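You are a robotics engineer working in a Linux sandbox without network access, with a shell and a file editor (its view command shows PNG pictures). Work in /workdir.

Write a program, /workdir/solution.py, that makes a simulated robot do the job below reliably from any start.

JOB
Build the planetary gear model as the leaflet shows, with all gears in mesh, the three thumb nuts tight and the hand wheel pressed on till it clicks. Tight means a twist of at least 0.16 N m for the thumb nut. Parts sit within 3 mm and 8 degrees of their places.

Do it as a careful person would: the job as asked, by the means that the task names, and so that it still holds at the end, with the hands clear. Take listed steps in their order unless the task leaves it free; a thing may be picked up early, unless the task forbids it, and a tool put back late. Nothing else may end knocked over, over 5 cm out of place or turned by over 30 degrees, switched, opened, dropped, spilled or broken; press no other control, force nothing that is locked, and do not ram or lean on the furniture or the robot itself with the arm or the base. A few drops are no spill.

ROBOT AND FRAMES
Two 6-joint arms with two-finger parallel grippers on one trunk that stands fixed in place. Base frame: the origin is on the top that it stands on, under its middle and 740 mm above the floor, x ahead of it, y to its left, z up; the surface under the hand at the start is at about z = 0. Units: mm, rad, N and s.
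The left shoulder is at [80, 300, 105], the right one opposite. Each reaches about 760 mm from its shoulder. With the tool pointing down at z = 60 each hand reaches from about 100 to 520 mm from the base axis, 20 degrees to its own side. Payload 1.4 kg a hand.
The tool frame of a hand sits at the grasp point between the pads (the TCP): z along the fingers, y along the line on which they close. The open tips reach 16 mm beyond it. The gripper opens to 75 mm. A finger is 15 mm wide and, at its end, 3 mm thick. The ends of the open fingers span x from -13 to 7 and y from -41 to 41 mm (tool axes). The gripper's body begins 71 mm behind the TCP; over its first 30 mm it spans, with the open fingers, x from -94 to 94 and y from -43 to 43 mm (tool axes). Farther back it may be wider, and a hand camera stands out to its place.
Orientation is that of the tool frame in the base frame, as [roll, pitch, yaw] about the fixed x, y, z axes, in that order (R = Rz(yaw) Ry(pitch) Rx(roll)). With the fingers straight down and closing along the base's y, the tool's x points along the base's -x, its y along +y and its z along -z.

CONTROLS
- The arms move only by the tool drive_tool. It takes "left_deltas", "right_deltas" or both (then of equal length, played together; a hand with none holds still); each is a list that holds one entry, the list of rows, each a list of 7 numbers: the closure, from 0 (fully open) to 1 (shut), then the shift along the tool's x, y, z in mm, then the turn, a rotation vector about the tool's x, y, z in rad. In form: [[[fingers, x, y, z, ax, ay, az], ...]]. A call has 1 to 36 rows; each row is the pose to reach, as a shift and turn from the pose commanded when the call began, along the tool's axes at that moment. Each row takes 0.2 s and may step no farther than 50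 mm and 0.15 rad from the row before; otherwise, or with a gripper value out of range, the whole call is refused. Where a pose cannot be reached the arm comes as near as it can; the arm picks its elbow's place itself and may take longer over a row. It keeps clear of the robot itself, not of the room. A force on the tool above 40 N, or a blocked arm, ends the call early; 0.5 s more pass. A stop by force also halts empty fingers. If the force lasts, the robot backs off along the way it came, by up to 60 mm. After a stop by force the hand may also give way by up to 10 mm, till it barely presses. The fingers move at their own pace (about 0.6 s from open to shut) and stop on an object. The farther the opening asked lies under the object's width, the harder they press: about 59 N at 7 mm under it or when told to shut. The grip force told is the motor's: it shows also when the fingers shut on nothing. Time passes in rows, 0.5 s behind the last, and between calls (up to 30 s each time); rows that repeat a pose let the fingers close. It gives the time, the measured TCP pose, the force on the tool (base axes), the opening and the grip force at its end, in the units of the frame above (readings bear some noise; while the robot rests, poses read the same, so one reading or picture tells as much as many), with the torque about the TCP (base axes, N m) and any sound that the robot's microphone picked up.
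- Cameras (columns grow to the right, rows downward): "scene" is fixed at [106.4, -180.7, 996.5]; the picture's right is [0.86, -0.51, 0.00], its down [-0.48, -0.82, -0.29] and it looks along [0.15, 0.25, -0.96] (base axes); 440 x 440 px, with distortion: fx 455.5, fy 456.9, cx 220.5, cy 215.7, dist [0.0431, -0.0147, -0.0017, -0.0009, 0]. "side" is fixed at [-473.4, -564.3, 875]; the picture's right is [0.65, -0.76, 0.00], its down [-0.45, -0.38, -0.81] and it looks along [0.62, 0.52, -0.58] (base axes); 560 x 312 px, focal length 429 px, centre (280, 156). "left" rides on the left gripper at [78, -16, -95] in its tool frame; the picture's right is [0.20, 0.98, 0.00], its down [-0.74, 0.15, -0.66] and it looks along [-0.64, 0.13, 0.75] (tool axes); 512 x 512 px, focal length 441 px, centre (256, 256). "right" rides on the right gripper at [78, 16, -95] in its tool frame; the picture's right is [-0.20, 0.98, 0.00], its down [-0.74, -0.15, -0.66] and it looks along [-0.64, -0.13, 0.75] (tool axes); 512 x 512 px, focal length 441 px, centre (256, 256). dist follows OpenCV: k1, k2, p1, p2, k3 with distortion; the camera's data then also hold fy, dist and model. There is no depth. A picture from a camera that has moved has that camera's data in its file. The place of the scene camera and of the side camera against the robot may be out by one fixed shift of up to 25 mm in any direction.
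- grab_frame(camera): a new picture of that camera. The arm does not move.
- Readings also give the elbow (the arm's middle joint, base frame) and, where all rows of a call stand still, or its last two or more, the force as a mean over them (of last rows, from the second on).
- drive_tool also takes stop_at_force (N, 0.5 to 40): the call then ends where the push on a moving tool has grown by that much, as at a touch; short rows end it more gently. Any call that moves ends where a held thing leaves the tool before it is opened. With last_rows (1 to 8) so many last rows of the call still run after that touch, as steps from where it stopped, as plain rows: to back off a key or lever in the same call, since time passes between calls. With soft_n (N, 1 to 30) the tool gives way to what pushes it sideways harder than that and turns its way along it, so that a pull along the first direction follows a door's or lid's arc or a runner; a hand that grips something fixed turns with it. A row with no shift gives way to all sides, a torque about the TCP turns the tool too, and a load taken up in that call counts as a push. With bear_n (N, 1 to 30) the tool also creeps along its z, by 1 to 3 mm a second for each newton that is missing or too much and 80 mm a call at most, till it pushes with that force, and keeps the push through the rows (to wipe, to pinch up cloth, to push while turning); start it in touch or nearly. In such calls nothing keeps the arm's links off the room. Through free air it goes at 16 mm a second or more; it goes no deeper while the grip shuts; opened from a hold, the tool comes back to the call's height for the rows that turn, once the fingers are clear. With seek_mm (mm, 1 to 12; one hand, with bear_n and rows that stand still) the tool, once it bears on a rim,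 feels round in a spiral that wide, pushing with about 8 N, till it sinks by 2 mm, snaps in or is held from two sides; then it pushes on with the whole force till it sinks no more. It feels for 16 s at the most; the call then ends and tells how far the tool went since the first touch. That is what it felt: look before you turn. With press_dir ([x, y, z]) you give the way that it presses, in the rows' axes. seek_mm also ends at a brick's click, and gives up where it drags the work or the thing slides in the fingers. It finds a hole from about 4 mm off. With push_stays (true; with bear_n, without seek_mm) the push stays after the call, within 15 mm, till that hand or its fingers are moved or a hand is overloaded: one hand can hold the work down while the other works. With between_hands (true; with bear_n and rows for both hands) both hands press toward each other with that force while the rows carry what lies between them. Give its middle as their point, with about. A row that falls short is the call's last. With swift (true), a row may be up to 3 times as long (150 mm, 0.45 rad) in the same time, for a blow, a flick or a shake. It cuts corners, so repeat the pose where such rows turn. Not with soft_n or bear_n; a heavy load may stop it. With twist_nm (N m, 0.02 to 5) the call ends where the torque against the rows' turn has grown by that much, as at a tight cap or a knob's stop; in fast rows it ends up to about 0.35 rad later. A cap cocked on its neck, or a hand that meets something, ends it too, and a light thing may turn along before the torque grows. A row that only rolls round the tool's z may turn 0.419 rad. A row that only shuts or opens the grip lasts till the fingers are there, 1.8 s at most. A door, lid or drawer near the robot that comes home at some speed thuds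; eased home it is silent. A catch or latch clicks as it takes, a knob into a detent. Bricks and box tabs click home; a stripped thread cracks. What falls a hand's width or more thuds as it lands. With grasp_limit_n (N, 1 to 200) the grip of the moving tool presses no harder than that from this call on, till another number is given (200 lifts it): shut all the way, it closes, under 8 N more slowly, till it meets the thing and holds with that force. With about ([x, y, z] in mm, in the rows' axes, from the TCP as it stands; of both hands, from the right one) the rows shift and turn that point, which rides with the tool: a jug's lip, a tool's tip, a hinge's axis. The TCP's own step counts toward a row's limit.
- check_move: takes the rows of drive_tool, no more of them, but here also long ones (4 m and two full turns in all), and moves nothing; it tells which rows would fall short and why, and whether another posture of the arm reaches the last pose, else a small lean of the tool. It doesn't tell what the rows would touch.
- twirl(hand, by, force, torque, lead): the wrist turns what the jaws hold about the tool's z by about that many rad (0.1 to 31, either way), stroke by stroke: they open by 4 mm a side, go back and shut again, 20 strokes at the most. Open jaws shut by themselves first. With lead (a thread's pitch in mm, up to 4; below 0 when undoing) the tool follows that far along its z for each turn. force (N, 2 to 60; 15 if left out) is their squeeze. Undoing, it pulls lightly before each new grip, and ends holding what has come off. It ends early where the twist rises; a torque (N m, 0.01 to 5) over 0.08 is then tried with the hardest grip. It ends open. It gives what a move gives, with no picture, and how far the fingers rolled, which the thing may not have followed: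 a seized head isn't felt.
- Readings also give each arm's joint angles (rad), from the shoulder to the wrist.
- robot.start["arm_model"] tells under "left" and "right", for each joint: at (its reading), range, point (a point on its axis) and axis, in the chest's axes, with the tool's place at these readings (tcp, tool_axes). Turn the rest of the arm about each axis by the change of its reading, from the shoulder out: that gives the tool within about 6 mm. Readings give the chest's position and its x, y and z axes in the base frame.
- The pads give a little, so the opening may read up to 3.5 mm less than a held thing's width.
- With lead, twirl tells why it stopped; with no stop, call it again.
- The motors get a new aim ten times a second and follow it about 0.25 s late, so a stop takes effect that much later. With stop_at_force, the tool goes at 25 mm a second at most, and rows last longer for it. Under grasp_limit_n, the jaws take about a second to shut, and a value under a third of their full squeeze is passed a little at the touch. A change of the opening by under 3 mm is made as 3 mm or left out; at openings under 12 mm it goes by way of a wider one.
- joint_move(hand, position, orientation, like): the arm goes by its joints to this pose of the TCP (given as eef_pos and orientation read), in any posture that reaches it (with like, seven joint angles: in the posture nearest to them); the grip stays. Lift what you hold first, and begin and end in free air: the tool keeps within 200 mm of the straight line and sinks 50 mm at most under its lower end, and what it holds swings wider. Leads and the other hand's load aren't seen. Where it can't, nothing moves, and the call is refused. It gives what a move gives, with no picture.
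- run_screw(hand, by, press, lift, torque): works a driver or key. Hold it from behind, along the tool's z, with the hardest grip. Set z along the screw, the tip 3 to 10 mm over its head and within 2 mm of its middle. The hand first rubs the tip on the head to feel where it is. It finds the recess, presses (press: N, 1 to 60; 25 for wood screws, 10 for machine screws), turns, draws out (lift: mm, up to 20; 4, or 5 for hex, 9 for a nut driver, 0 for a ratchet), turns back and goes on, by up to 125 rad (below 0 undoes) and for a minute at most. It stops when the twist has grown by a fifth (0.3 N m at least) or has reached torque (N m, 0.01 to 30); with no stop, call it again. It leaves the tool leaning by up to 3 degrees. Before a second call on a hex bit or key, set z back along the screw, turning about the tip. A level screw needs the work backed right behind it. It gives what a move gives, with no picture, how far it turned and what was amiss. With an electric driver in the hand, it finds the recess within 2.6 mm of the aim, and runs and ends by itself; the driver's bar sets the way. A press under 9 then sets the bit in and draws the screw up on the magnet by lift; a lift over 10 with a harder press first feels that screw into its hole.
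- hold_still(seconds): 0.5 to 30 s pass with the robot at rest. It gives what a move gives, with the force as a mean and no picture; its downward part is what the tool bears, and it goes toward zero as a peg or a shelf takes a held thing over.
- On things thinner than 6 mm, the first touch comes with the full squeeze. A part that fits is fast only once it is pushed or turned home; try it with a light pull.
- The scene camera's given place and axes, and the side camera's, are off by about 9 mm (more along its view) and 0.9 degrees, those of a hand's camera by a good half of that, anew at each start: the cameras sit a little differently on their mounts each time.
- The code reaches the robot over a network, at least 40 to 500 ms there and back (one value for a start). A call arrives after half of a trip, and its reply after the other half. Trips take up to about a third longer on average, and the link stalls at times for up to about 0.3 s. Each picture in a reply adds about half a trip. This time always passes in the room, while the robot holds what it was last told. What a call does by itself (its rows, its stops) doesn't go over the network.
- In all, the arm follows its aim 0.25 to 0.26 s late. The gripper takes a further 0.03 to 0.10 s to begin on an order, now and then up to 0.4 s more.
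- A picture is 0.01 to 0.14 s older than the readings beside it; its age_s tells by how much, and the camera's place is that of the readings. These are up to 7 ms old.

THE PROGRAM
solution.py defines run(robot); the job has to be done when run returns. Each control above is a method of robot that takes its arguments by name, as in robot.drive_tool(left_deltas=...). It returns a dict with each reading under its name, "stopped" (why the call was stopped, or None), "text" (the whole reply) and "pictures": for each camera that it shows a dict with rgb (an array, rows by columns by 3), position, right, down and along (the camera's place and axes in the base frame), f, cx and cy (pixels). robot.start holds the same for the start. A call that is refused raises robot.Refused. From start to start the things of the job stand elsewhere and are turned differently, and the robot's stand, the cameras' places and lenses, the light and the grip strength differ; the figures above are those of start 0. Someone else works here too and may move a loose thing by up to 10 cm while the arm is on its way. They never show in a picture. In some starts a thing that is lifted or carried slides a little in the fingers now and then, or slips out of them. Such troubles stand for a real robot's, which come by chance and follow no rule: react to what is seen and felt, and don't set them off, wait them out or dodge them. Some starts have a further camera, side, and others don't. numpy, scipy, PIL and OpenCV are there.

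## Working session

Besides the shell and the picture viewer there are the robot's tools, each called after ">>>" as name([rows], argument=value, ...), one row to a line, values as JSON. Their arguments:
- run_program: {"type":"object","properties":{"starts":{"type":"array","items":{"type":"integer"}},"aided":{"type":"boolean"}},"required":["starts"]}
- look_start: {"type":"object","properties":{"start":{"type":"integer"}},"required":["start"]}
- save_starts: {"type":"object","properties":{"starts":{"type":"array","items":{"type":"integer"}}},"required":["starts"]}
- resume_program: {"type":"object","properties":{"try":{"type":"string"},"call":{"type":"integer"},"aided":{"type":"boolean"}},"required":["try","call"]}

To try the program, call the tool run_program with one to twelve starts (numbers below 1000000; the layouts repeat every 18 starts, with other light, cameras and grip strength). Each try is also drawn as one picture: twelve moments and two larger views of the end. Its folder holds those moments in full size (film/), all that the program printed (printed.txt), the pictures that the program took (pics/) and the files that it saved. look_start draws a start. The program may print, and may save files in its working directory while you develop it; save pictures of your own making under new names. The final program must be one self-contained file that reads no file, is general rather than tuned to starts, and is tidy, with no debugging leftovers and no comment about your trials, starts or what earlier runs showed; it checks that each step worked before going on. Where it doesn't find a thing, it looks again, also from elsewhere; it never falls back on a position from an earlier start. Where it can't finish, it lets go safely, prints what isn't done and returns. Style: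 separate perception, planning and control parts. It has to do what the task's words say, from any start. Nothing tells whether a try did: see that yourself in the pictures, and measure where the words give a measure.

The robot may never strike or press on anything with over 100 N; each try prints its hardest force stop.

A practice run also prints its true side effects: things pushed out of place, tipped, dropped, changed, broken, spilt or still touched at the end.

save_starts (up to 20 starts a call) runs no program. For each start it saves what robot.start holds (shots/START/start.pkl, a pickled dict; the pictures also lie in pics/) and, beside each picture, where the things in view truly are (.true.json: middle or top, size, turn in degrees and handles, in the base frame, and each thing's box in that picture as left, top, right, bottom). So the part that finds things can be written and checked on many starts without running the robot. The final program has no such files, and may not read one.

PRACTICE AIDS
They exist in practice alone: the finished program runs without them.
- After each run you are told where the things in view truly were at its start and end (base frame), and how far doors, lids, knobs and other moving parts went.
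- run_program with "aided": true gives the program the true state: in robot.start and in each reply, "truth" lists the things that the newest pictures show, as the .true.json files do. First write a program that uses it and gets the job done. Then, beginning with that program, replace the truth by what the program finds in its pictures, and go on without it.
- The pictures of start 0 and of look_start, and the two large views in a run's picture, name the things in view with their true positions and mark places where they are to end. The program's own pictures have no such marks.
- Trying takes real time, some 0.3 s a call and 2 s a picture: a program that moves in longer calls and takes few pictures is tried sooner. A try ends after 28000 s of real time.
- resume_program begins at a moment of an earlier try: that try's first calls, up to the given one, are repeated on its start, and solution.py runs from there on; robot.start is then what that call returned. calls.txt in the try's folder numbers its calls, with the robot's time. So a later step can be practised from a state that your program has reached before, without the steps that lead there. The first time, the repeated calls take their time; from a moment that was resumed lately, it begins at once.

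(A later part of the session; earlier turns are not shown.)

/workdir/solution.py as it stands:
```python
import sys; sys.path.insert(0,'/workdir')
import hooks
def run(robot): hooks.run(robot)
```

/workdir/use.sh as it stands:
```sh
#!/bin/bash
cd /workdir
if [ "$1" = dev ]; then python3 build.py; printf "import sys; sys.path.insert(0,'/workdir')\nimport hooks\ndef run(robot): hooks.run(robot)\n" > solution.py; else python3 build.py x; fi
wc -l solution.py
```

```bash
cd /workdir && cat src/60*.py src/70*.py | head -c 29900
```

```text
# ======================================================================
# Control: moving one hand
# ======================================================================

class Trouble(Exception):
    """A step went wrong. The text says how; `place` is where a part went missing."""

    def __init__(self, text, place=None):
        super().__init__(text)
        self.place = place


class Hand:
    def __init__(self, robot, side):
        self.robot, self.side, self.room = robot, side, Room()
        start = robot.start
        self.linkage = Linkage(start["arm_model"][side], np.array(start["chest position"]))
        self.inward = -1 if side == "left" else 1
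        self.u, self.slack, self.jitter = None, np.zeros(6), np.zeros(6)
        self.load, self.clicked = None, False
        self.offsets = [np.zeros(3)]    # how far the poses that come with pictures lie from the readings
        self.note(start)
        self.closure = float(np.clip(1 - self.opening / WIDEST, 0, 1))
        self.arm = ArmModel(self.linkage, side, measure_mount([Picture(start["pictures"][side])], side, self.opening))

    def note(self, reply, passed=()):
        """Takes in the readings of a reply; `passed` are the joint angles on the way there."""
        key = self.side + "_"
        self.told = np.array(reply[key + "eef_pos"])
        self.reading = pose(Rotation.from_euler("xyz", reply[key + "orientation"]).as_matrix(), self.told + np.median(self.offsets, 0))
        self.opening, self.force = reply[key + "grip_width"], np.array(reply[key + "contact_force"])
        self.torque = np.array(reply[key + "wrist_torque"])
        self.stopped = reply.get("stopped")
        self.clicked |= any(word in str(reply.get("heard")) for word in ("snap", "click"))
        self.fell_short = any("out of reach" in name for name in reply)
        for u in [*passed, self.linkage.angles(self.reading)]:
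            if u is not None:
                if self.u is not None:
                    self.slack = np.clip(self.slack + (u - self.u) / ArmModel.PLAY, -1, 1)
                self.u = u
        if self.load and self.opening < 0.6 * self.load.width:
            shape, self.load = self.load.shape, None
            raise Trouble(f"the {shape.name} has slipped from the fingers", self.tool[:3, 3])

    @property
    def tool(self):
        return self.arm.tool(self.u, self.slack) @ from_twist(self.jitter)

    def drive(self, rows, **options):
        """Plays rows of twists from the commanded pose."""
        rows = [[self.closure, *map(float, row)] for row in rows]
        return self.robot.drive_tool(**{self.side + "_deltas": [rows]}, **options)

    def follow(self, path, **options):
        """Goes through poses, given as they would be read. Tells whether it got to the end."""
        longest = 0.44 if options.get("swift") else 0.148
        while path:
            path = self.straight(self.reading, path[0], 45) + path[1:]
            rows = np.array([to_twist(inverse(self.reading) @ T) for T in path[:36]])
            count = 1 + int(np.cumprod(norm(np.diff(rows[:, 3:], axis=0), axis=1) < longest).sum())
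            reply = self.drive(rows[:count], **options)
            self.note(reply, [] if reply.get("stopped") else [self.linkage.angles(T) for T in path[:count - 1]])
            if self.stopped or self.fell_short:
                return False
            path = path[count:]
        return True

    def trace(self, poses, **options):
        """Goes through true poses that lie close together."""
        return self.follow([self.linkage.chain(self.aim(T))[0] for T in poses], **options)

    def aim(self, T):
        """The joint readings that put the tool at T."""
        T = T @ inverse(from_twist(self.jitter))
        u = self.arm.readings(T, self.slack)
        if u is not None:
            u = self.arm.readings(T, np.clip(self.slack + (u - self.u) / ArmModel.PLAY, -1, 1))
        if self.linkage.margin(u) < -0.01:
            raise Trouble(f"the {self.side} hand cannot reach a pose")
        return u

    def gap(self, u, opening=None):
        """How far the arm keeps from the robot's body and the furniture at these joint readings: as read, and truly."""
        hand = hand_balls(self.opening if opening is None else opening, self.side)
        laden = np.r_[hand, np.pad(self.rim(), ((0, 0), (0, 1)))]
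        read, true = Bulk(self.linkage, u, hand), Bulk(self.linkage, self.arm.angles(u), laden)
        return min(read.own_gap(), true.own_gap(), self.room.gap(moved(self.arm.stand, true.balls)))

    def straight(self, start, goal, step):
        move = to_twist(inverse(start) @ goal)
        n = int(max(norm(move[:3]) / step, norm(move[3:]) / 0.12)) + 1
        return [start @ from_twist(move * k / n) for k in range(1, n + 1)]

    def move(self, *goals, step=30.0, **options):
        """Goes in straight lines through true poses."""
        path = [self.reading]
        for T in goals:
            path += self.straight(path[-1], self.linkage.chain(self.aim(T))[0], step)
        if not self.follow(path[1:], **options) and self.stopped:
            raise Trouble(f"the {self.side} hand was stopped: {self.stopped}")

    def settle(self, goal, within=0.6, tries=3):
        """Comes down onto a true pose. The joints stick, so each try ends with the same descent."""
        if norm(self.tool[:3, 3] - goal[:3, 3]) > 3:
            self.move(goal, step=6)
        for _ in range(tries):
            miss = self.tool[:3, 3] - goal[:3, 3]
            if norm(miss[:2]) < within and abs(miss[2]) < 2 * within:
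                break
            self.move(*(shift(*0.3 * miss + z * UP) @ goal for z in (7, 7, 3.5, 0)))
        if norm(self.force) > 9 and norm(self.tool[:3, 3] - goal[:3, 3]) > 2.5:
            raise Trouble(f"the {self.side} hand has met something", goal[:3, 3])

    def way_down(self):
        """The direction, in the axes of the rows, in which the tool truly goes straight down."""
        way = (inverse(self.reading) @ self.linkage.chain(self.aim(shift(z=-20) @ self.tool))[0])[:3, 3]
        return [float(x) for x in way / norm(way)]

    def press(self, force, seconds):
        """Goes straight down until it pushes with this force."""
        self.note(self.drive(np.zeros((int(np.clip(5 * seconds, 5, 36)), 6)), bear_n=force, press_dir=self.way_down()))

    def rise(self, by):
        """Goes straight up by this much, or as far as the arm can."""
        here = self.tool
        for z in np.arange(by, 4, -5):
            if self.linkage.margin(self.arm.readings(shift(z=z) @ here)) > 0.02:
                return self.move(shift(z=min(z, 10)) @ here, shift(z=z) @ here, step=12)

    def swing(self, start, goal):
        """A way between two joint readings along which the tool's height changes evenly."""
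        ends = [self.linkage.chain(u)[0] for u in (start, goal)]
        for n in itertools.count(1):
            path = [self.linkage.chain(start + (goal - start) * s)[0] for s in np.linspace(0, 1, n + 1)]
            for T, z in zip(path, np.linspace(ends[0][2, 3], ends[1][2, 3], n + 1)):
                T[2, 3] = z
            steps = np.array([to_twist(inverse(a) @ b) for a, b in zip(path, path[1:])])
            if norm(steps[:, :3], axis=1).max() < 45 and norm(steps[:, 3:], axis=1).max() < 0.125:
                return path[1:]

    def rim(self):
        """Points round the underside of the part in the fingers, if there is one."""
        if not self.load:
            return np.zeros((0, 3))
        return apply(self.load.pose, arc(self.load.shape.radius, 0, self.load.shape.radius / 2)[:, :3])

    def underside(self):
        """The lowest points of the fingers and of their load."""
        return np.r_[[(x, y, TIP) for x in (-7, 7) for y in (-41, 41)], self.rim()]

    def lowest(self, T):
        return apply(T, self.underside())[:, 2].min()

    def squeeze(self, path):
        """How much nearer to anything a way comes than it should."""
        stops = [u for u in map(self.linkage.angles, path) if u is not None]
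        gaps = [self.gap(a + (b - a) * s) for a, b in zip(stops, stops[1:]) for s in (0, 1 / 3, 2 / 3)] + [self.gap(stops[-1])]
        return min(12, gaps[0], gaps[-1]) - min(gaps)

    def aloft(self, T):
        """A pose above T that is clear of everything, moved in or out, leaned and turned as far as the arm needs."""
        low, found = self.linkage.chain(self.aim(T))[0], []
        T = shift(y=-self.room.overlap(T[:3, 3], max(75, norm(self.underside(), axis=1).max() + 5))) @ T
        out = bearing_of(T[:3, 3] - self.linkage.foot)
        turns = (0.0, 0.25, -0.25) if abs(self.aim(T)[5]) > self.linkage.high[5] - 0.15 else (0.0,)
        changes = itertools.product(range(-90, 150, 10), np.arange(-0.4, 0.8, 0.1), turns)
        for back, lean, turn in sorted(changes, key=lambda c: np.abs(c) @ (1, 200, 200)):
            above = pose(rz(out) @ ry(-lean) @ rz(turn - out) @ T[:3, :3], T[:3, 3] - back * ray(out))
            above[2, 3] += max(0.0, CLEAR - self.lowest(above))
            u = self.arm.readings(above)
            if self.linkage.margin(u) > 0.015:
                way = [low, *self.straight(low, self.linkage.chain(u)[0], 35)]
                found.append((self.squeeze(way) + max(0.0, 12 - self.gap(u, WIDEST)), above))
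                if found[-1][0] < 1.5:
                    break
        if not found:
            raise Trouble(f"the {self.side} hand cannot rise from a pose")
        return min(found, key=lambda item: item[0])[1]

    def drawn(self, u, least, most):
        """Joint readings like these, with the tool's distance from the arm's foot brought within these bounds."""
        reach = norm(self.linkage.chain(u)[0][:2, 3] - self.linkage.foot[:2])
        if least <= reach <= most:
            return u
        return np.r_[self.aim(self.post(np.clip(reach, least, most), self.inward * np.degrees(u[0])))[:5], u[5]]

    def route(self, start, goal, attempt):
        """A swing between two joint readings, drawn in or out as far as it takes to pass, and more on later attempts."""
        routes = []
        for bounds in ((0, np.inf), (0, 220), (200, 220), (160, 170), (260, 300), (0, 170 if self.load else 120))[2 * attempt:]:
            ends = [start, self.drawn(start, *bounds), self.drawn(goal, *bounds), goal]
            path = [T for a, b in zip(ends, ends[1:]) if a is not b for T in self.swing(a, b)]
            routes.append((self.squeeze([self.linkage.chain(start)[0], *path]), path))
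            if routes[-1][0] < 1.5:
                break
        return min(routes, key=lambda item: item[0])[1]

    def travel(self, goal, within=8.0):
        """Rises, swings over, and comes down to a true pose."""
        for attempt in range(3):
            here, path = self.tool, [self.reading]
            self.jitter = np.zeros(6)
            if self.lowest(here) < CLEAR - 5:
                path += self.straight(path[-1], self.linkage.chain(self.aim(self.aloft(here)))[0], 35)
            low = self.lowest(goal) < CLEAR
            path += self.route(self.linkage.angles(path[-1]), self.aim(self.aloft(goal) if low else goal), attempt)
            if low:
                path += self.straight(path[-1], self.linkage.chain(self.aim(goal))[0], 20)
            if self.follow(path[1:]) or not self.stopped and norm(self.tool[:3, 3] - goal[:3, 3]) < within:
                return
            if self.stopped:
                break
        raise Trouble(f"the {self.side} hand was stopped on its way: {self.stopped or 'out of reach'}")

    def grip(self, opening, force=200):
        self.closure = float(np.clip(1 - opening / WIDEST, 0, 1))
        self.note(self.drive([np.zeros(6)], grasp_limit_n=force))

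    def spread(self, opening=WIDEST):
        """Sets the empty fingers to an opening; to open them, it first goes where there is room."""
        if opening > self.opening + 3 and (self.lowest(self.tool) < 65 or self.gap(self.u, opening) < 8):
            self.travel(self.aloft(self.tool), within=np.inf)
        if abs(opening - self.opening) > 3:
            self.grip(opening)

    def let_go(self, spare=8.0):
        self.load = None
        self.grip(self.opening + spare)

    def feel(self):
        self.note(self.robot.hold_still(seconds=0.6))

    def frame(self):
        return self.robot.grab_frame(camera=self.side)["pictures"][self.side]

    def view(self):
        picture = Picture(self.frame(), self.arm.balance)
        picture.mask_gripper(self.arm.mount, self.opening)
        reading = picture.reported @ inverse(nominal_mount(self.side))
        self.offsets = self.offsets[-8:] + [reading[:3, 3] - self.told]
        u = self.linkage.angles(reading)
        if u is not None:
            self.u, self.reading = u, reading
        return View(self.arm, self.u, self.slack, picture)

    def carried(self, view):
        """The part in the fingers, if any, as a list of (shape, pose)."""
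        return [(self.load.shape, view.tool @ self.load.pose)] if self.load else []

    def post(self, reach, angle):
        """A pose high above the table, at this distance from the arm's foot and this angle toward the other arm."""
        heading = self.inward * np.radians(angle)
        for height, lean in ((140, 0), (125, 0), (112, 0), (112, 0.1), (112, 0.2)):
            T = pose(tool_axes(heading, lean), (*(self.linkage.foot + reach * ray(heading))[:2], height))
            T[2, 3] += max(0.0, CLEAR - self.lowest(T))
            if self.linkage.margin(self.arm.readings(T)) > 0.07:
                break
        return T

    def can_go(self, T):
        u = self.arm.readings(T)
        return self.linkage.margin(u) > 0.06 and T[1, 3] * self.inward < 135 and self.gap(u) > 10

    def lookout(self, point, turn=0.0, lean=0.0, roll=0.0, distance=90.0):
        """A pose, high above the table, from which the camera sees a point."""
        heading = bearing_of(point - self.linkage.foot)
        for back, more in sorted(itertools.product(range(-60, 250, 10), (0, 0.1, 0.2)), key=lambda c: abs(c[0]) + 550 * c[1]):
            R = rz(heading) @ ry(-more) @ tool_axes(turn, lean, roll)
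            T = pose(R, point - R @ (-45, 0, distance) - back * ray(heading + turn / 2))
            T[2, 3] = max(T[2, 3], 115)
            if self.can_go(T) and norm(T[:2, 3] - self.linkage.foot[:2]) > 100:
                return T
        return None

    def park(self):
        if norm(self.tool[:3, 3] - self.post(170, -5)[:3, 3]) > 40:
            self.travel(self.post(170, -5), within=30)


# ======================================================================
# Control: looking for things
# ======================================================================

class Scout:
    """Moves the hand cameras about to calibrate the arms and to find the parts."""

    FIND = ((200, 25), (200, 55), (300, 45), (300, 20), (120, 60), (200, 0), (330, 60), (260, 70), (330, 75))
    BASE_VIEWS = ((0, 0, 0, 90), (1.0, 0, 0, 90), (-1.0, 0, 0, 90), (-0.5, 0.3, 0.3, 130), (0.5, 0.3, -0.3, 130), (0, 0.35, 0, 170))
    SWEEP = ((340, 50), (340, 25), (340, 0), (320, -20), (220, -35), (220, 0), (220, 72), (120, 105), (120, 55), (120, 5), (120, -45))
    SPOTS = [np.array([x, y, 0.0]) for x in (110, 250, 390) for y in range(-520, 640, 145)]

    def __init__(self, scene, hands, steps):
        self.scene, self.hands, self.steps = scene, hands, steps
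        self.swept = []         # the hands that have looked over their side of the table

    def call(self, hand):
        """Has the other hand make room for this one."""
        for other in self.hands:
            if other is not hand:
                other.park()

    def nearest(self, point):
        hand = min(self.hands, key=lambda h: norm(point[:2] - h.linkage.foot[:2]))
        self.call(hand)
        return hand

    def needed(self, shape):
        return sum(step.shape is shape and step.placed is None for step in self.steps)

    def lacking(self):
        found = [t.shape for t in self.scene.parts if trust(t) > 0.25 and self.scene.missed(t) < 2]
        return {shape for shape in LOOKS if found.count(shape) < self.needed(shape)}

    def look(self, hand, parts=None, shaded=None):
        """Takes a picture and brings the map up to date with it."""
        view = hand.view()
        self.scene.observe(view, hand.carried(view), parts, shaded)
        hand.jitter = view.jitter
        return view

    def watch(self, hand):
        """Takes a picture in which the base should be seen where it is believed to be."""
        view, scene = self.look(hand, []), self.scene
        score = scene.base.scores.get(view.number, 1.0)
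        if scene.base not in view.fits and score < 0.35 and not scene.refind_base(view, hand.carried(view)) and score < 0.2:
            raise Trouble("the base is not where it was")
        hand.jitter = view.jitter
        return view

    def visit(self, hand, T):
        """Looks from a pose, if the hand can go there."""
        if T is None or not hand.can_go(T):
            return None
        hand.travel(T, within=np.inf)
        view = self.look(hand)
        view.picture.forget()
        return view

    def measure_camera(self, hand):
        """Measures the camera's place on the hand from the fingers, seen against several backgrounds."""
        pictures = []
        for reach, angle in ((220, 10), (140, 40), (140, 5), (200, 25)):
            hand.travel(hand.post(reach, angle), within=np.inf)
            pictures.append(Picture(hand.frame()))
        hand.arm.seen_mount = measure_mount(pictures, hand.side, hand.opening)
        hand.arm.set(hand.arm.x)

    def calibrate(self, hand):
        """Measures an arm's errors from views of the base. Tells whether it has found the base."""
        scene = self.scene
        self.call(hand)
        if not any(view.arm is hand.arm for view in scene.map.views):
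            self.measure_camera(hand)
        places = [hand.lookout(scene.base.position, *view) for view in self.BASE_VIEWS] if scene.base else []
        for T in places + [hand.post(*place) for place in self.FIND]:
            if hand.arm not in scene.greys:
                self.visit(hand, T)
        for view in self.BASE_VIEWS if hand.arm in scene.greys else ():
            self.visit(hand, hand.lookout(scene.base.position, *view))
        return hand.arm in scene.greys

    def measure_bench(self):
        room = self.scene.room
        room.place(self.scene.base.position)
        hand = self.nearest(room.bench[:3, 3])
        for turn in (0.3, 0.0, 0.6):
            view = self.visit(hand, hand.lookout(room.bench[:3, 3] - 25 * UP, turn, 0.3, distance=140))
            if view and room.find_bench(view):
                return

    def sweep(self, hand):
        for reach, angle in self.SWEEP:
            self.visit(hand, next(filter(hand.can_go, (hand.post(reach + more, angle) for more in (0, 20, 40, 60))), None))
        self.swept.append(hand)

    def survey(self):
        scene = self.scene
        for hand in self.hands * 2:
            if hand not in self.swept and self.calibrate(hand):
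                self.sweep(hand)
        if len(self.swept) < len(self.hands):
            raise Trouble("a hand's camera does not find the base")
        for view in scene.map.views:
            if view.arm in scene.greys:
                view.picture.balance = view.arm.balance
                scene.observe(view)
                scene.explore(view, LOOKS)
                view.picture.forget()
        scene.weed()
        scene.settle()
        self.measure_bench()
        self.confirm([t for t in scene.parts if trust(t) < 0.6 or tilt_of(t.pose) > 0.3])
        for thing in [t for t in scene.parts if t.level is None and trust(t) < 0.06 * len(t.scores)]:
            if thing in scene.parts:
                scene.discard(thing)
                self.search(thing.position)
        self.search()

    def confirm(self, things):
        """Looks at doubtful parts from two more sides, and from a third if they may have fallen over."""
        for thing in things:
            hand = self.nearest(thing.position)
            views = [self.visit(hand, hand.lookout(thing.position, turn)) for turn in (0.7, -0.7)]
            if thing.level is None or trust(thing) < 0.3 or thing.shape.tumble == PI:
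                views.append(self.visit(hand, hand.lookout(thing.position, lean=-0.15, distance=75)))
                self.scene.reorient(thing, [view for view in views if view])
        self.scene.weed()
        self.scene.settle()

    def search(self, near=None, turns=(0.0,)):
        """Looks round a point, and then all over the table, until no part is lacking."""
        scene = self.scene
        if near is None:
            coverage = scene.floor.coverage()
            spots = sorted(self.SPOTS, key=lambda spot: scene.floor.at(coverage, spot))
        else:
            near = near * (1, 1, 0)
            spots = [near, *(near + 80 * ray(k * PI / 2) for k in range(4)), *sorted(self.SPOTS, key=lambda spot: norm(spot - near))]
        for turn, spot in itertools.product(turns, spots):
            shapes, known = self.lacking(), scene.parts
            if not shapes:
                return
            hand = self.nearest(spot)
            view = self.visit(hand, hand.lookout(spot, turn))
            if view:
                for raised in (0, 22, 40) if norm(spot - scene.base.position) < 170 else (0,):
                    scene.explore(view, shapes, raised, tumbled=True)
                self.confirm([t for t in scene.parts if t not in known])

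    def comb(self, shape):
        """Looks at the base from all round for a part that is hard to see on it or in its shadow."""
        scene, views, known = self.scene, [], self.scene.parts
        for spot in apply(scene.base.pose, [60 * ray(k * PI / 2) for k in range(4)]):
            hand = self.nearest(spot)
            views += filter(None, (self.visit(hand, hand.lookout(spot, turn)) for turn in (-0.9, 0.0, 0.9)))
        scene.comb(views, shape)
        self.confirm([t for t in scene.parts if t not in known])

    def base_views(self, hand):
        """Views of the base from one side after another. If it has been moved, it is found again."""
        found = False
        for k in range(len(self.BASE_VIEWS) + len(self.FIND)):
            wide = k - len(self.BASE_VIEWS)
            T = hand.lookout(self.scene.base.position, *self.BASE_VIEWS[k]) if wide < 0 else hand.post(*self.FIND[wide])
            view = self.visit(hand, T)
            if view and (self.scene.base in view.fits or self.scene.refind_base(view, hand.carried(view), anywhere=True)):
                found = True
                yield view
        if not found:
            raise Trouble("the base is not to be found")
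```

```bash
cd /workdir && ./use.sh dev && python3 lint.py; cat hooks.py exp.py lg.sh
```

```text
3 solution.py
unused globals set()
unknown attrs {'grab_frame', 'drive_tool', '__dict__', 'hold_still', 'Refused', 'start'}
unused attrs {'k', 'y'}
long lines []
import dev,resource,contextlib
from dev import *
def a_look(v,scout,hand,parts=None,shaded=None):
    it=[(t.shape,f.pose,(0,255,0)) for t,f in v.fits.items()]
    if not hand.load: overlay(v,it,'look')
    b=scout.scene.base
    if STAGE: log('look',hand.side,'jit',tw(from_twist(v.jitter)),'BASE %.2f'%b.scores.get(v.number,-1),' '.join('%s:%.2f'%(t.shape.name[:4],t.scores[v.number]) for t in scout.scene.parts if v.number in t.scores))
wrapm(Scout,'look',after=a_look)
def a_held(f,scene,v,load):
    overlay(v,[(t.shape,g.pose,(0,255,0)) for t,g in v.fits.items()]+[(load.shape,f.pose,(255,0,255))],'held')
    log(' held %.2f seen %.2f'%(f.score,f.seen),tw(inverse(load.expected)@load.pose),'part in base',tw(inverse(scene.base.pose)@v.tool@load.pose))
wrapm(Scene,'fit_held',after=a_held)
def a_mounted(r,scene,v,shape,seat,*a,**k):
    if k.get('lift')==1.5 and k.get('turn'): return
    log(' mounted',shape.name,'%.2f seen %.2f'%(r[1].score,r[1].seen),tw(inverse(seat)@r[0]),'z %.2f'%r[0][2,3],'yaw %.1f'%np.degrees(wrap(yaw_of(r[0]),shape.period or 7)))
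    if shape is NUT: overlay(v,[(t.shape,g.pose,(0,255,0)) for t,g in v.fits.items()]+[(shape,r[1].pose,(255,0,255))],'on_nut')
wrapm(Scene,'fit_mounted',after=a_mounted)
def a_pin(T,scene,v,shape,seat,top):
    f=scene.fit_mounted(v,shape,seat if T is None else T,turn=0.15,lift=1.5)[1]
    log(' ONPIN',shape.name,None if T is None else 'z %.2f (seat %.0f)'%(T[2,3],seat[2,3]),'%.2f seen %.2f'%(f.score,f.seen))
    overlay(v,[(t.shape,g.pose,(0,255,0)) for t,g in v.fits.items()]+[(shape,f.pose,(255,0,255))],'on_'+shape.name[:3])
wrapm(Scene,'find_on_pin',after=a_pin)
wrapm(Room,'find_bench',after=lambda r,room,v:(log('BENCH',r,room.bench[:2,3]-room.middle,'%.2f'%fit_shape(v.picture,Bench(),inverse(v.camera)@room.bench,np.eye(6)*1e-6).score),overlay(v,[(Bench(),inverse(v.camera)@room.bench,(0,255,0))],'bench')))
wrapm(Scene,'refind_base',after=lambda r,s,v,*a,**k:log('REFIND',r,k,tw(s.base.pose)))
def save(job):
    for v in job.scene.map.views: v.picture.forget()
    dump(job,'state_%d.gz'%dev.R.n)
def usage(): u=resource.getrusage(resource.RUSAGE_SELF); return 't=%.0f cpu=%.0f real=%.0f mem=%d'%(dev.R.t,u.ru_utime+u.ru_stime,time.time()-T0,u.ru_maxrss/1024)
def b_advance(job,step): save(job); log('=====',step.name,'' if step.placed is None else 'placed z %.2f'%step.placed[2,3],usage())
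wrapm(Job,'advance',before=b_advance)
def parts(s): return [where(t) for t in sorted(s.parts,key=lambda t:t.shape.name)]
def b_recover(job,step,place): save(job); log('##### recover',step.name,place,usage())
wrapm(Job,'recover',before=b_recover,after=lambda r,job,*a:log('##### recovered',*parts(job.scene)))
def a_survey(r,s):
    global STAGE; STAGE=1
    log('base',tw(s.scene.base.pose),'bench',s.scene.room.bench[:3,3]-s.scene.base.position,s.scene.room.doubt,'lacking',[x.name for x in s.lacking()],*parts(s.scene))
wrapm(Scout,'survey',after=a_survey)
wrapm(Scout,'search',before=lambda s,*a:log('search',a,[x.name for x in s.lacking()]))
wrapm(Scout,'comb',before=lambda s,*a:log('COMB',a[0].name))
wrapm(Scout,'confirm',before=lambda s,t:t and log('confirm',*map(where,t)),after=lambda r,s,t:t and log('  ->',*[where(p) for p in s.scene.parts if any(norm(p.position-q.position)<30 for q in t)]))
def b_take(f,plan,thing): log('take',plan.hand.side,where(thing),'cost %.1f'%plan.cost,'RELAY %s t%.0f w%.0f'%(plan.goal[:3,3],np.degrees(tilt_of(plan.goal)),plan.width) if plan.relay else '','tilt %.2f'%tilt_of(thing.pose@plan.grasp@pose(POINTING_DOWN)))
wrapm(Fitter,'take',before=b_take)
wrapm(Fitter,'set_down',before=lambda f,p:log('set_down',p.goal[:3,3],p.cost))
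wrapm(Fitter,'turn_nut',after=lambda r,f,h,s,a,**k:log('  turn %.2f of %.2f'%(r,a[-1]),list(k),state(h),'z %.2f'%s.placed[2,3],'t=%.0f'%dev.R.t))
wrapm(Fitter,'snug',after=lambda r,*a:log('  SNUG',r,a[3:]))
def inbase(h): return [tw(inverse(JOB.scene.base.pose)@h.tool@h.load.pose)] if h.load else []
wrapm(Hand,'move',after=lambda r,h,*g,**k:log('  move',(h.tool[:3,3]-g[-1][:3,3]).round(1),'F',h.force,*inbase(h)))
wrapm(Hand,'press',after=lambda r,h,f,t:log('  press %d %.1fs'%(f,t),state(h),*inbase(h)))
wrapm(Hand,'grip',after=lambda r,h,o,**k:log('  grip %.1f'%o,k or '',state(h)))
_init=Trouble.__init__
def t_init(s,*a): _init(s,*a); log('TROUBLE',a,'<-',' '.join(f.name for f in traceback.extract_stack()[:-1] if f.filename.endswith('core.py')))
Trouble.__init__=t_init
STAGE=0; T0=time.time()
def run(robot):
    global JOB,STAGE
    import exp
    out=sys.stdout
    with open('log.txt','w') as f, contextlib.redirect_stdout(f):
        JOB=begin(robot); STAGE=bool(JOB.scene.base)
        try: exp.run(JOB,int(os.getcwd().split('start')[-1].split('/')[0]))
        except Exception:
            traceback.print_exc(file=sys.stdout); print(traceback.format_exc()[-500:],file=out)
            for h in JOB.hands:
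                with contextlib.suppress(Exception): h.frame()
        log('END',usage()); save(JOB)
    print('left:',len(JOB.steps),[s.name for s in JOB.steps[:1]],'troubles',sum(s.troubles for s in JOB.done+JOB.steps),usage())
from dev import *
import hooks,dev
def only(job,*keep):
    job.steps[:]=[s for s in job.steps if any(k in s.name for k in keep)]
def drops(*shapes):
    """practice the recovery: open the fingers once in mid-carry"""
    todo=list(shapes); f=Hand.drive
    def drive(h,rows,**o):
        if h.load and h.load.shape in todo and not o and traceback.extract_stack()[-3].name=='travel':
            todo.remove(h.load.shape); k=max(2,len(rows)//2); log('DROP',h.load.shape.name)
            R=[[h.closure if i<k-1 else 1-min(75,h.opening+14)/75,*map(float,r)] for i,r in enumerate(rows[:k+1])]; R+=[[1.0,*R[-1][1:]]]*4
            r=h.robot.drive_tool(**{h.side+'_deltas':[R]}); return r
        return f(h,rows,**o)
    Hand.drive=drive
class Done(BaseException): pass
def topple(job,shape,passes):
    """practice the recovery: turn a part over with the righting moves, then forget it"""
    P,sc=job.planner,job.scene; keep=Shape.askew
    t=min((t for t in sc.parts if t.shape is shape),key=lambda t:norm(t.position[:2]-(220,150)))
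    for x in [x for x in sc.parts if x.shape is shape and x is not t]: x.scores={}; sc.misses+=[x.position]*3
    Shape.askew=lambda s,tilt:PI-tilt
    for k in range(passes+1):
        if tilt_of(t.pose)>(1.2,2.4)[passes-1] or passes==1 and shape is WHEEL and tilt_of(t.pose)>.6: break
        P.refresh(t); plan=cheapest([P.stand(p) for h in job.hands for p in P.side_picks(h,t,[])[:2]])[0]
        log('TOPPLE',where(t),'-> %.0f'%np.degrees(tilt_of(plan.goal))); job.fitter.take(plan,t); job.fitter.set_down(plan)
        t=min((t for t in sc.parts if t.shape is shape),key=lambda t:norm(t.position-plan.goal[:3,3]))
    Shape.askew=keep; log('TOPPLED',where(t)); hooks.save(job)
def stop_at_mount():
    def mount(f,step,plan):
        h=plan.hand; h.travel(h.post(200,20)); f.scene.fit_held(f.scout.look(h),h.load); log('HELD UPRIGHT',step.name); raise Done
    Fitter.mount=mount
MODE=open('/workdir/mode.txt').read().split()
def run(job,start):
    try:
        if 'raw' in MODE: return exec(open('/workdir/case.py').read(),{**globals(),**locals()})
        if not job.scene.base: job.survey()
        if 'full' not in MODE: exec(open('/workdir/case.py').read(),{**globals(),**locals()})
        job.build()
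    except Done: pass
    except job.errors as e: log('STOPPED',repr(e)); traceback.print_exc(file=sys.stdout)
    job.stand_back()
#!/bin/bash
grep -v '  move\|\] look\|  grip\|  press\| held\|mounted\|  turn \|confirm\|  ->' runs/$1/log.txt | cut -c1-${2:-200}
```

>>> resume_program(try="045_start134", call=574)

```text
start 134: the program ran to its end; ended at 986 s after 67 calls; force stops 0; side effects: none; picture: runs/048_start134/film.png
truly, at the start (base frame, mm): slate gear base middle [333.0, -54.0, 38.0], turned -81.0 degrees; gear spacer middle [280.0, -205.0, 10.0], turned -90.0 degrees; gear spacer middle [280.0, -265.0, 10.0], turned -90.0 degrees; gear spacer middle [280.0, -325.0, 10.0], turned -90.0 degrees; gear spacer middle [193.0, -377.0, 4.0], turned -37.0 degrees; planet bearing middle [338.0, -205.0, 18.0], turned -90.0 degrees; planet gear middle [292.0, 293.0, 12.0], turned -90.0 degrees; pillar sleeve middle [396.0, -205.0, 15.0], turned -90.0 degrees; planet bearing middle [338.0, -265.0, 18.0], turned -90.0 degrees; planet gear middle [292.0, 221.0, 12.0], turned -90.0 degrees; pillar sleeve middle [396.0, -265.0, 15.0], turned -90.0 degrees; planet bearing middle [338.0, -325.0, 18.0], turned -90.0 degrees; planet gear middle [292.0, 149.0, 12.0], turned -90.0 degrees; pillar sleeve middle [396.0, -325.0, 15.0], turned -90.0 degrees; sun gear middle [129.0, 120.0, 23.0], turned -84.0 degrees; ring gear middle [420.0, 243.0, 16.0], turned -90.0 degrees
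truly, at the end (base frame, mm): slate gear base middle [333.0, -54.0, 38.0], turned -81.0 degrees; gear spacer middle [310.0, -26.0, 29.0], turned 54.0 degrees; gear spacer middle [321.0, -87.0, 29.0], turned 123.0 degrees; planet bearing middle [320.0, -88.0, 36.0], turned -65.0 degrees; planet gear middle [321.0, -87.0, 39.0], turned 174.0 degrees; pillar sleeve middle [396.0, -205.0, 15.0], turned -90.0 degrees; planet bearing middle [369.0, -48.0, 36.0], turned 24.0 degrees; planet gear middle [310.0, -26.0, 39.0], turned -95.0 degrees; pillar sleeve middle [396.0, -265.0, 15.0], turned -90.0 degrees; planet gear middle [369.0, -48.0, 39.0], turned -1.0 degrees; pillar sleeve middle [396.0, -325.0, 15.0], turned -90.0 degrees; sun gear middle [334.0, -54.0, 56.0], turned -173.0 degrees; ring gear middle [333.0, -53.0, 35.0], turned -110.0 degrees; gear bridge middle [425.0, 107.0, 23.0], turned -90.0 degrees; thumb nut middle [456.0, -205.0, 13.0], turned -90.0 degrees; thumb nut middle [509.0, -426.0, 10.0], turned -6.0 degrees
left: 0 [] troubles 3 t=986 cpu=10 real=169 mem=233
```

>>> resume_program(try="045_start126", call=277)

```text
start 126: the program ran to its end; ended at 596 s after 73 calls; force stops 0; side effects: none; picture: runs/049_start126/film.png
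truly, at the start (base frame, mm): slate gear base middle [330.0, 148.0, 38.0], turned -83.0 degrees; gear spacer middle [280.0, -5.0, 10.0], turned -90.0 degrees; gear spacer middle [280.0, -65.0, 10.0], turned -90.0 degrees; gear spacer middle [280.0, -125.0, 10.0], turned -90.0 degrees; gear spacer middle [280.0, -185.0, 10.0], turned -90.0 degrees; planet bearing middle [338.0, -5.0, 18.0], turned -90.0 degrees; planet gear middle [293.0, 529.0, 10.0], turned -148.0 degrees; pillar sleeve middle [396.0, -5.0, 15.0], turned -90.0 degrees; planet bearing middle [338.0, -65.0, 18.0], turned -90.0 degrees; planet gear middle [292.0, 421.0, 12.0], turned -90.0 degrees; pillar sleeve middle [396.0, -65.0, 15.0], turned -90.0 degrees; planet bearing middle [338.0, -125.0, 18.0], turned -90.0 degrees; planet gear middle [292.0, 349.0, 12.0], turned -90.0 degrees; pillar sleeve middle [396.0, -125.0, 15.0], turned -90.0 degrees; sun gear middle [220.0, 368.0, 26.0], turned -123.0 degrees; ring gear middle [420.0, 443.0, 16.0], turned -90.0 degrees
truly, at the end (base frame, mm): slate gear base middle [330.0, 148.0, 38.0], turned -83.0 degrees; gear spacer middle [330.0, 148.0, 29.0], turned -6.0 degrees; gear spacer middle [366.0, 152.0, 29.0], turned -22.0 degrees; gear spacer middle [308.0, 177.0, 29.0], turned 24.0 degrees; gear spacer middle [316.0, 115.0, 29.0], turned -22.0 degrees; planet bearing middle [365.0, 153.0, 36.0], turned -31.0 degrees; planet gear middle [293.0, 529.0, 10.0], turned -148.0 degrees; pillar sleeve middle [396.0, -5.0, 15.0], turned -90.0 degrees; planet bearing middle [308.0, 177.0, 36.0], turned 54.0 degrees; planet gear middle [292.0, 421.0, 12.0], turned -90.0 degrees; pillar sleeve middle [396.0, -65.0, 15.0], turned -90.0 degrees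; planet bearing middle [316.0, 115.0, 36.0], turned -51.0 degrees; planet gear middle [292.0, 349.0, 12.0], turned -90.0 degrees; pillar sleeve middle [396.0, -125.0, 15.0], turned -90.0 degrees; sun gear middle [220.0, 368.0, 26.0], turned -123.0 degrees; ring gear middle [420.0, 443.0, 16.0], turned -90.0 degrees
left: 0 [] troubles 0 t=595 cpu=7 real=217 mem=226
```

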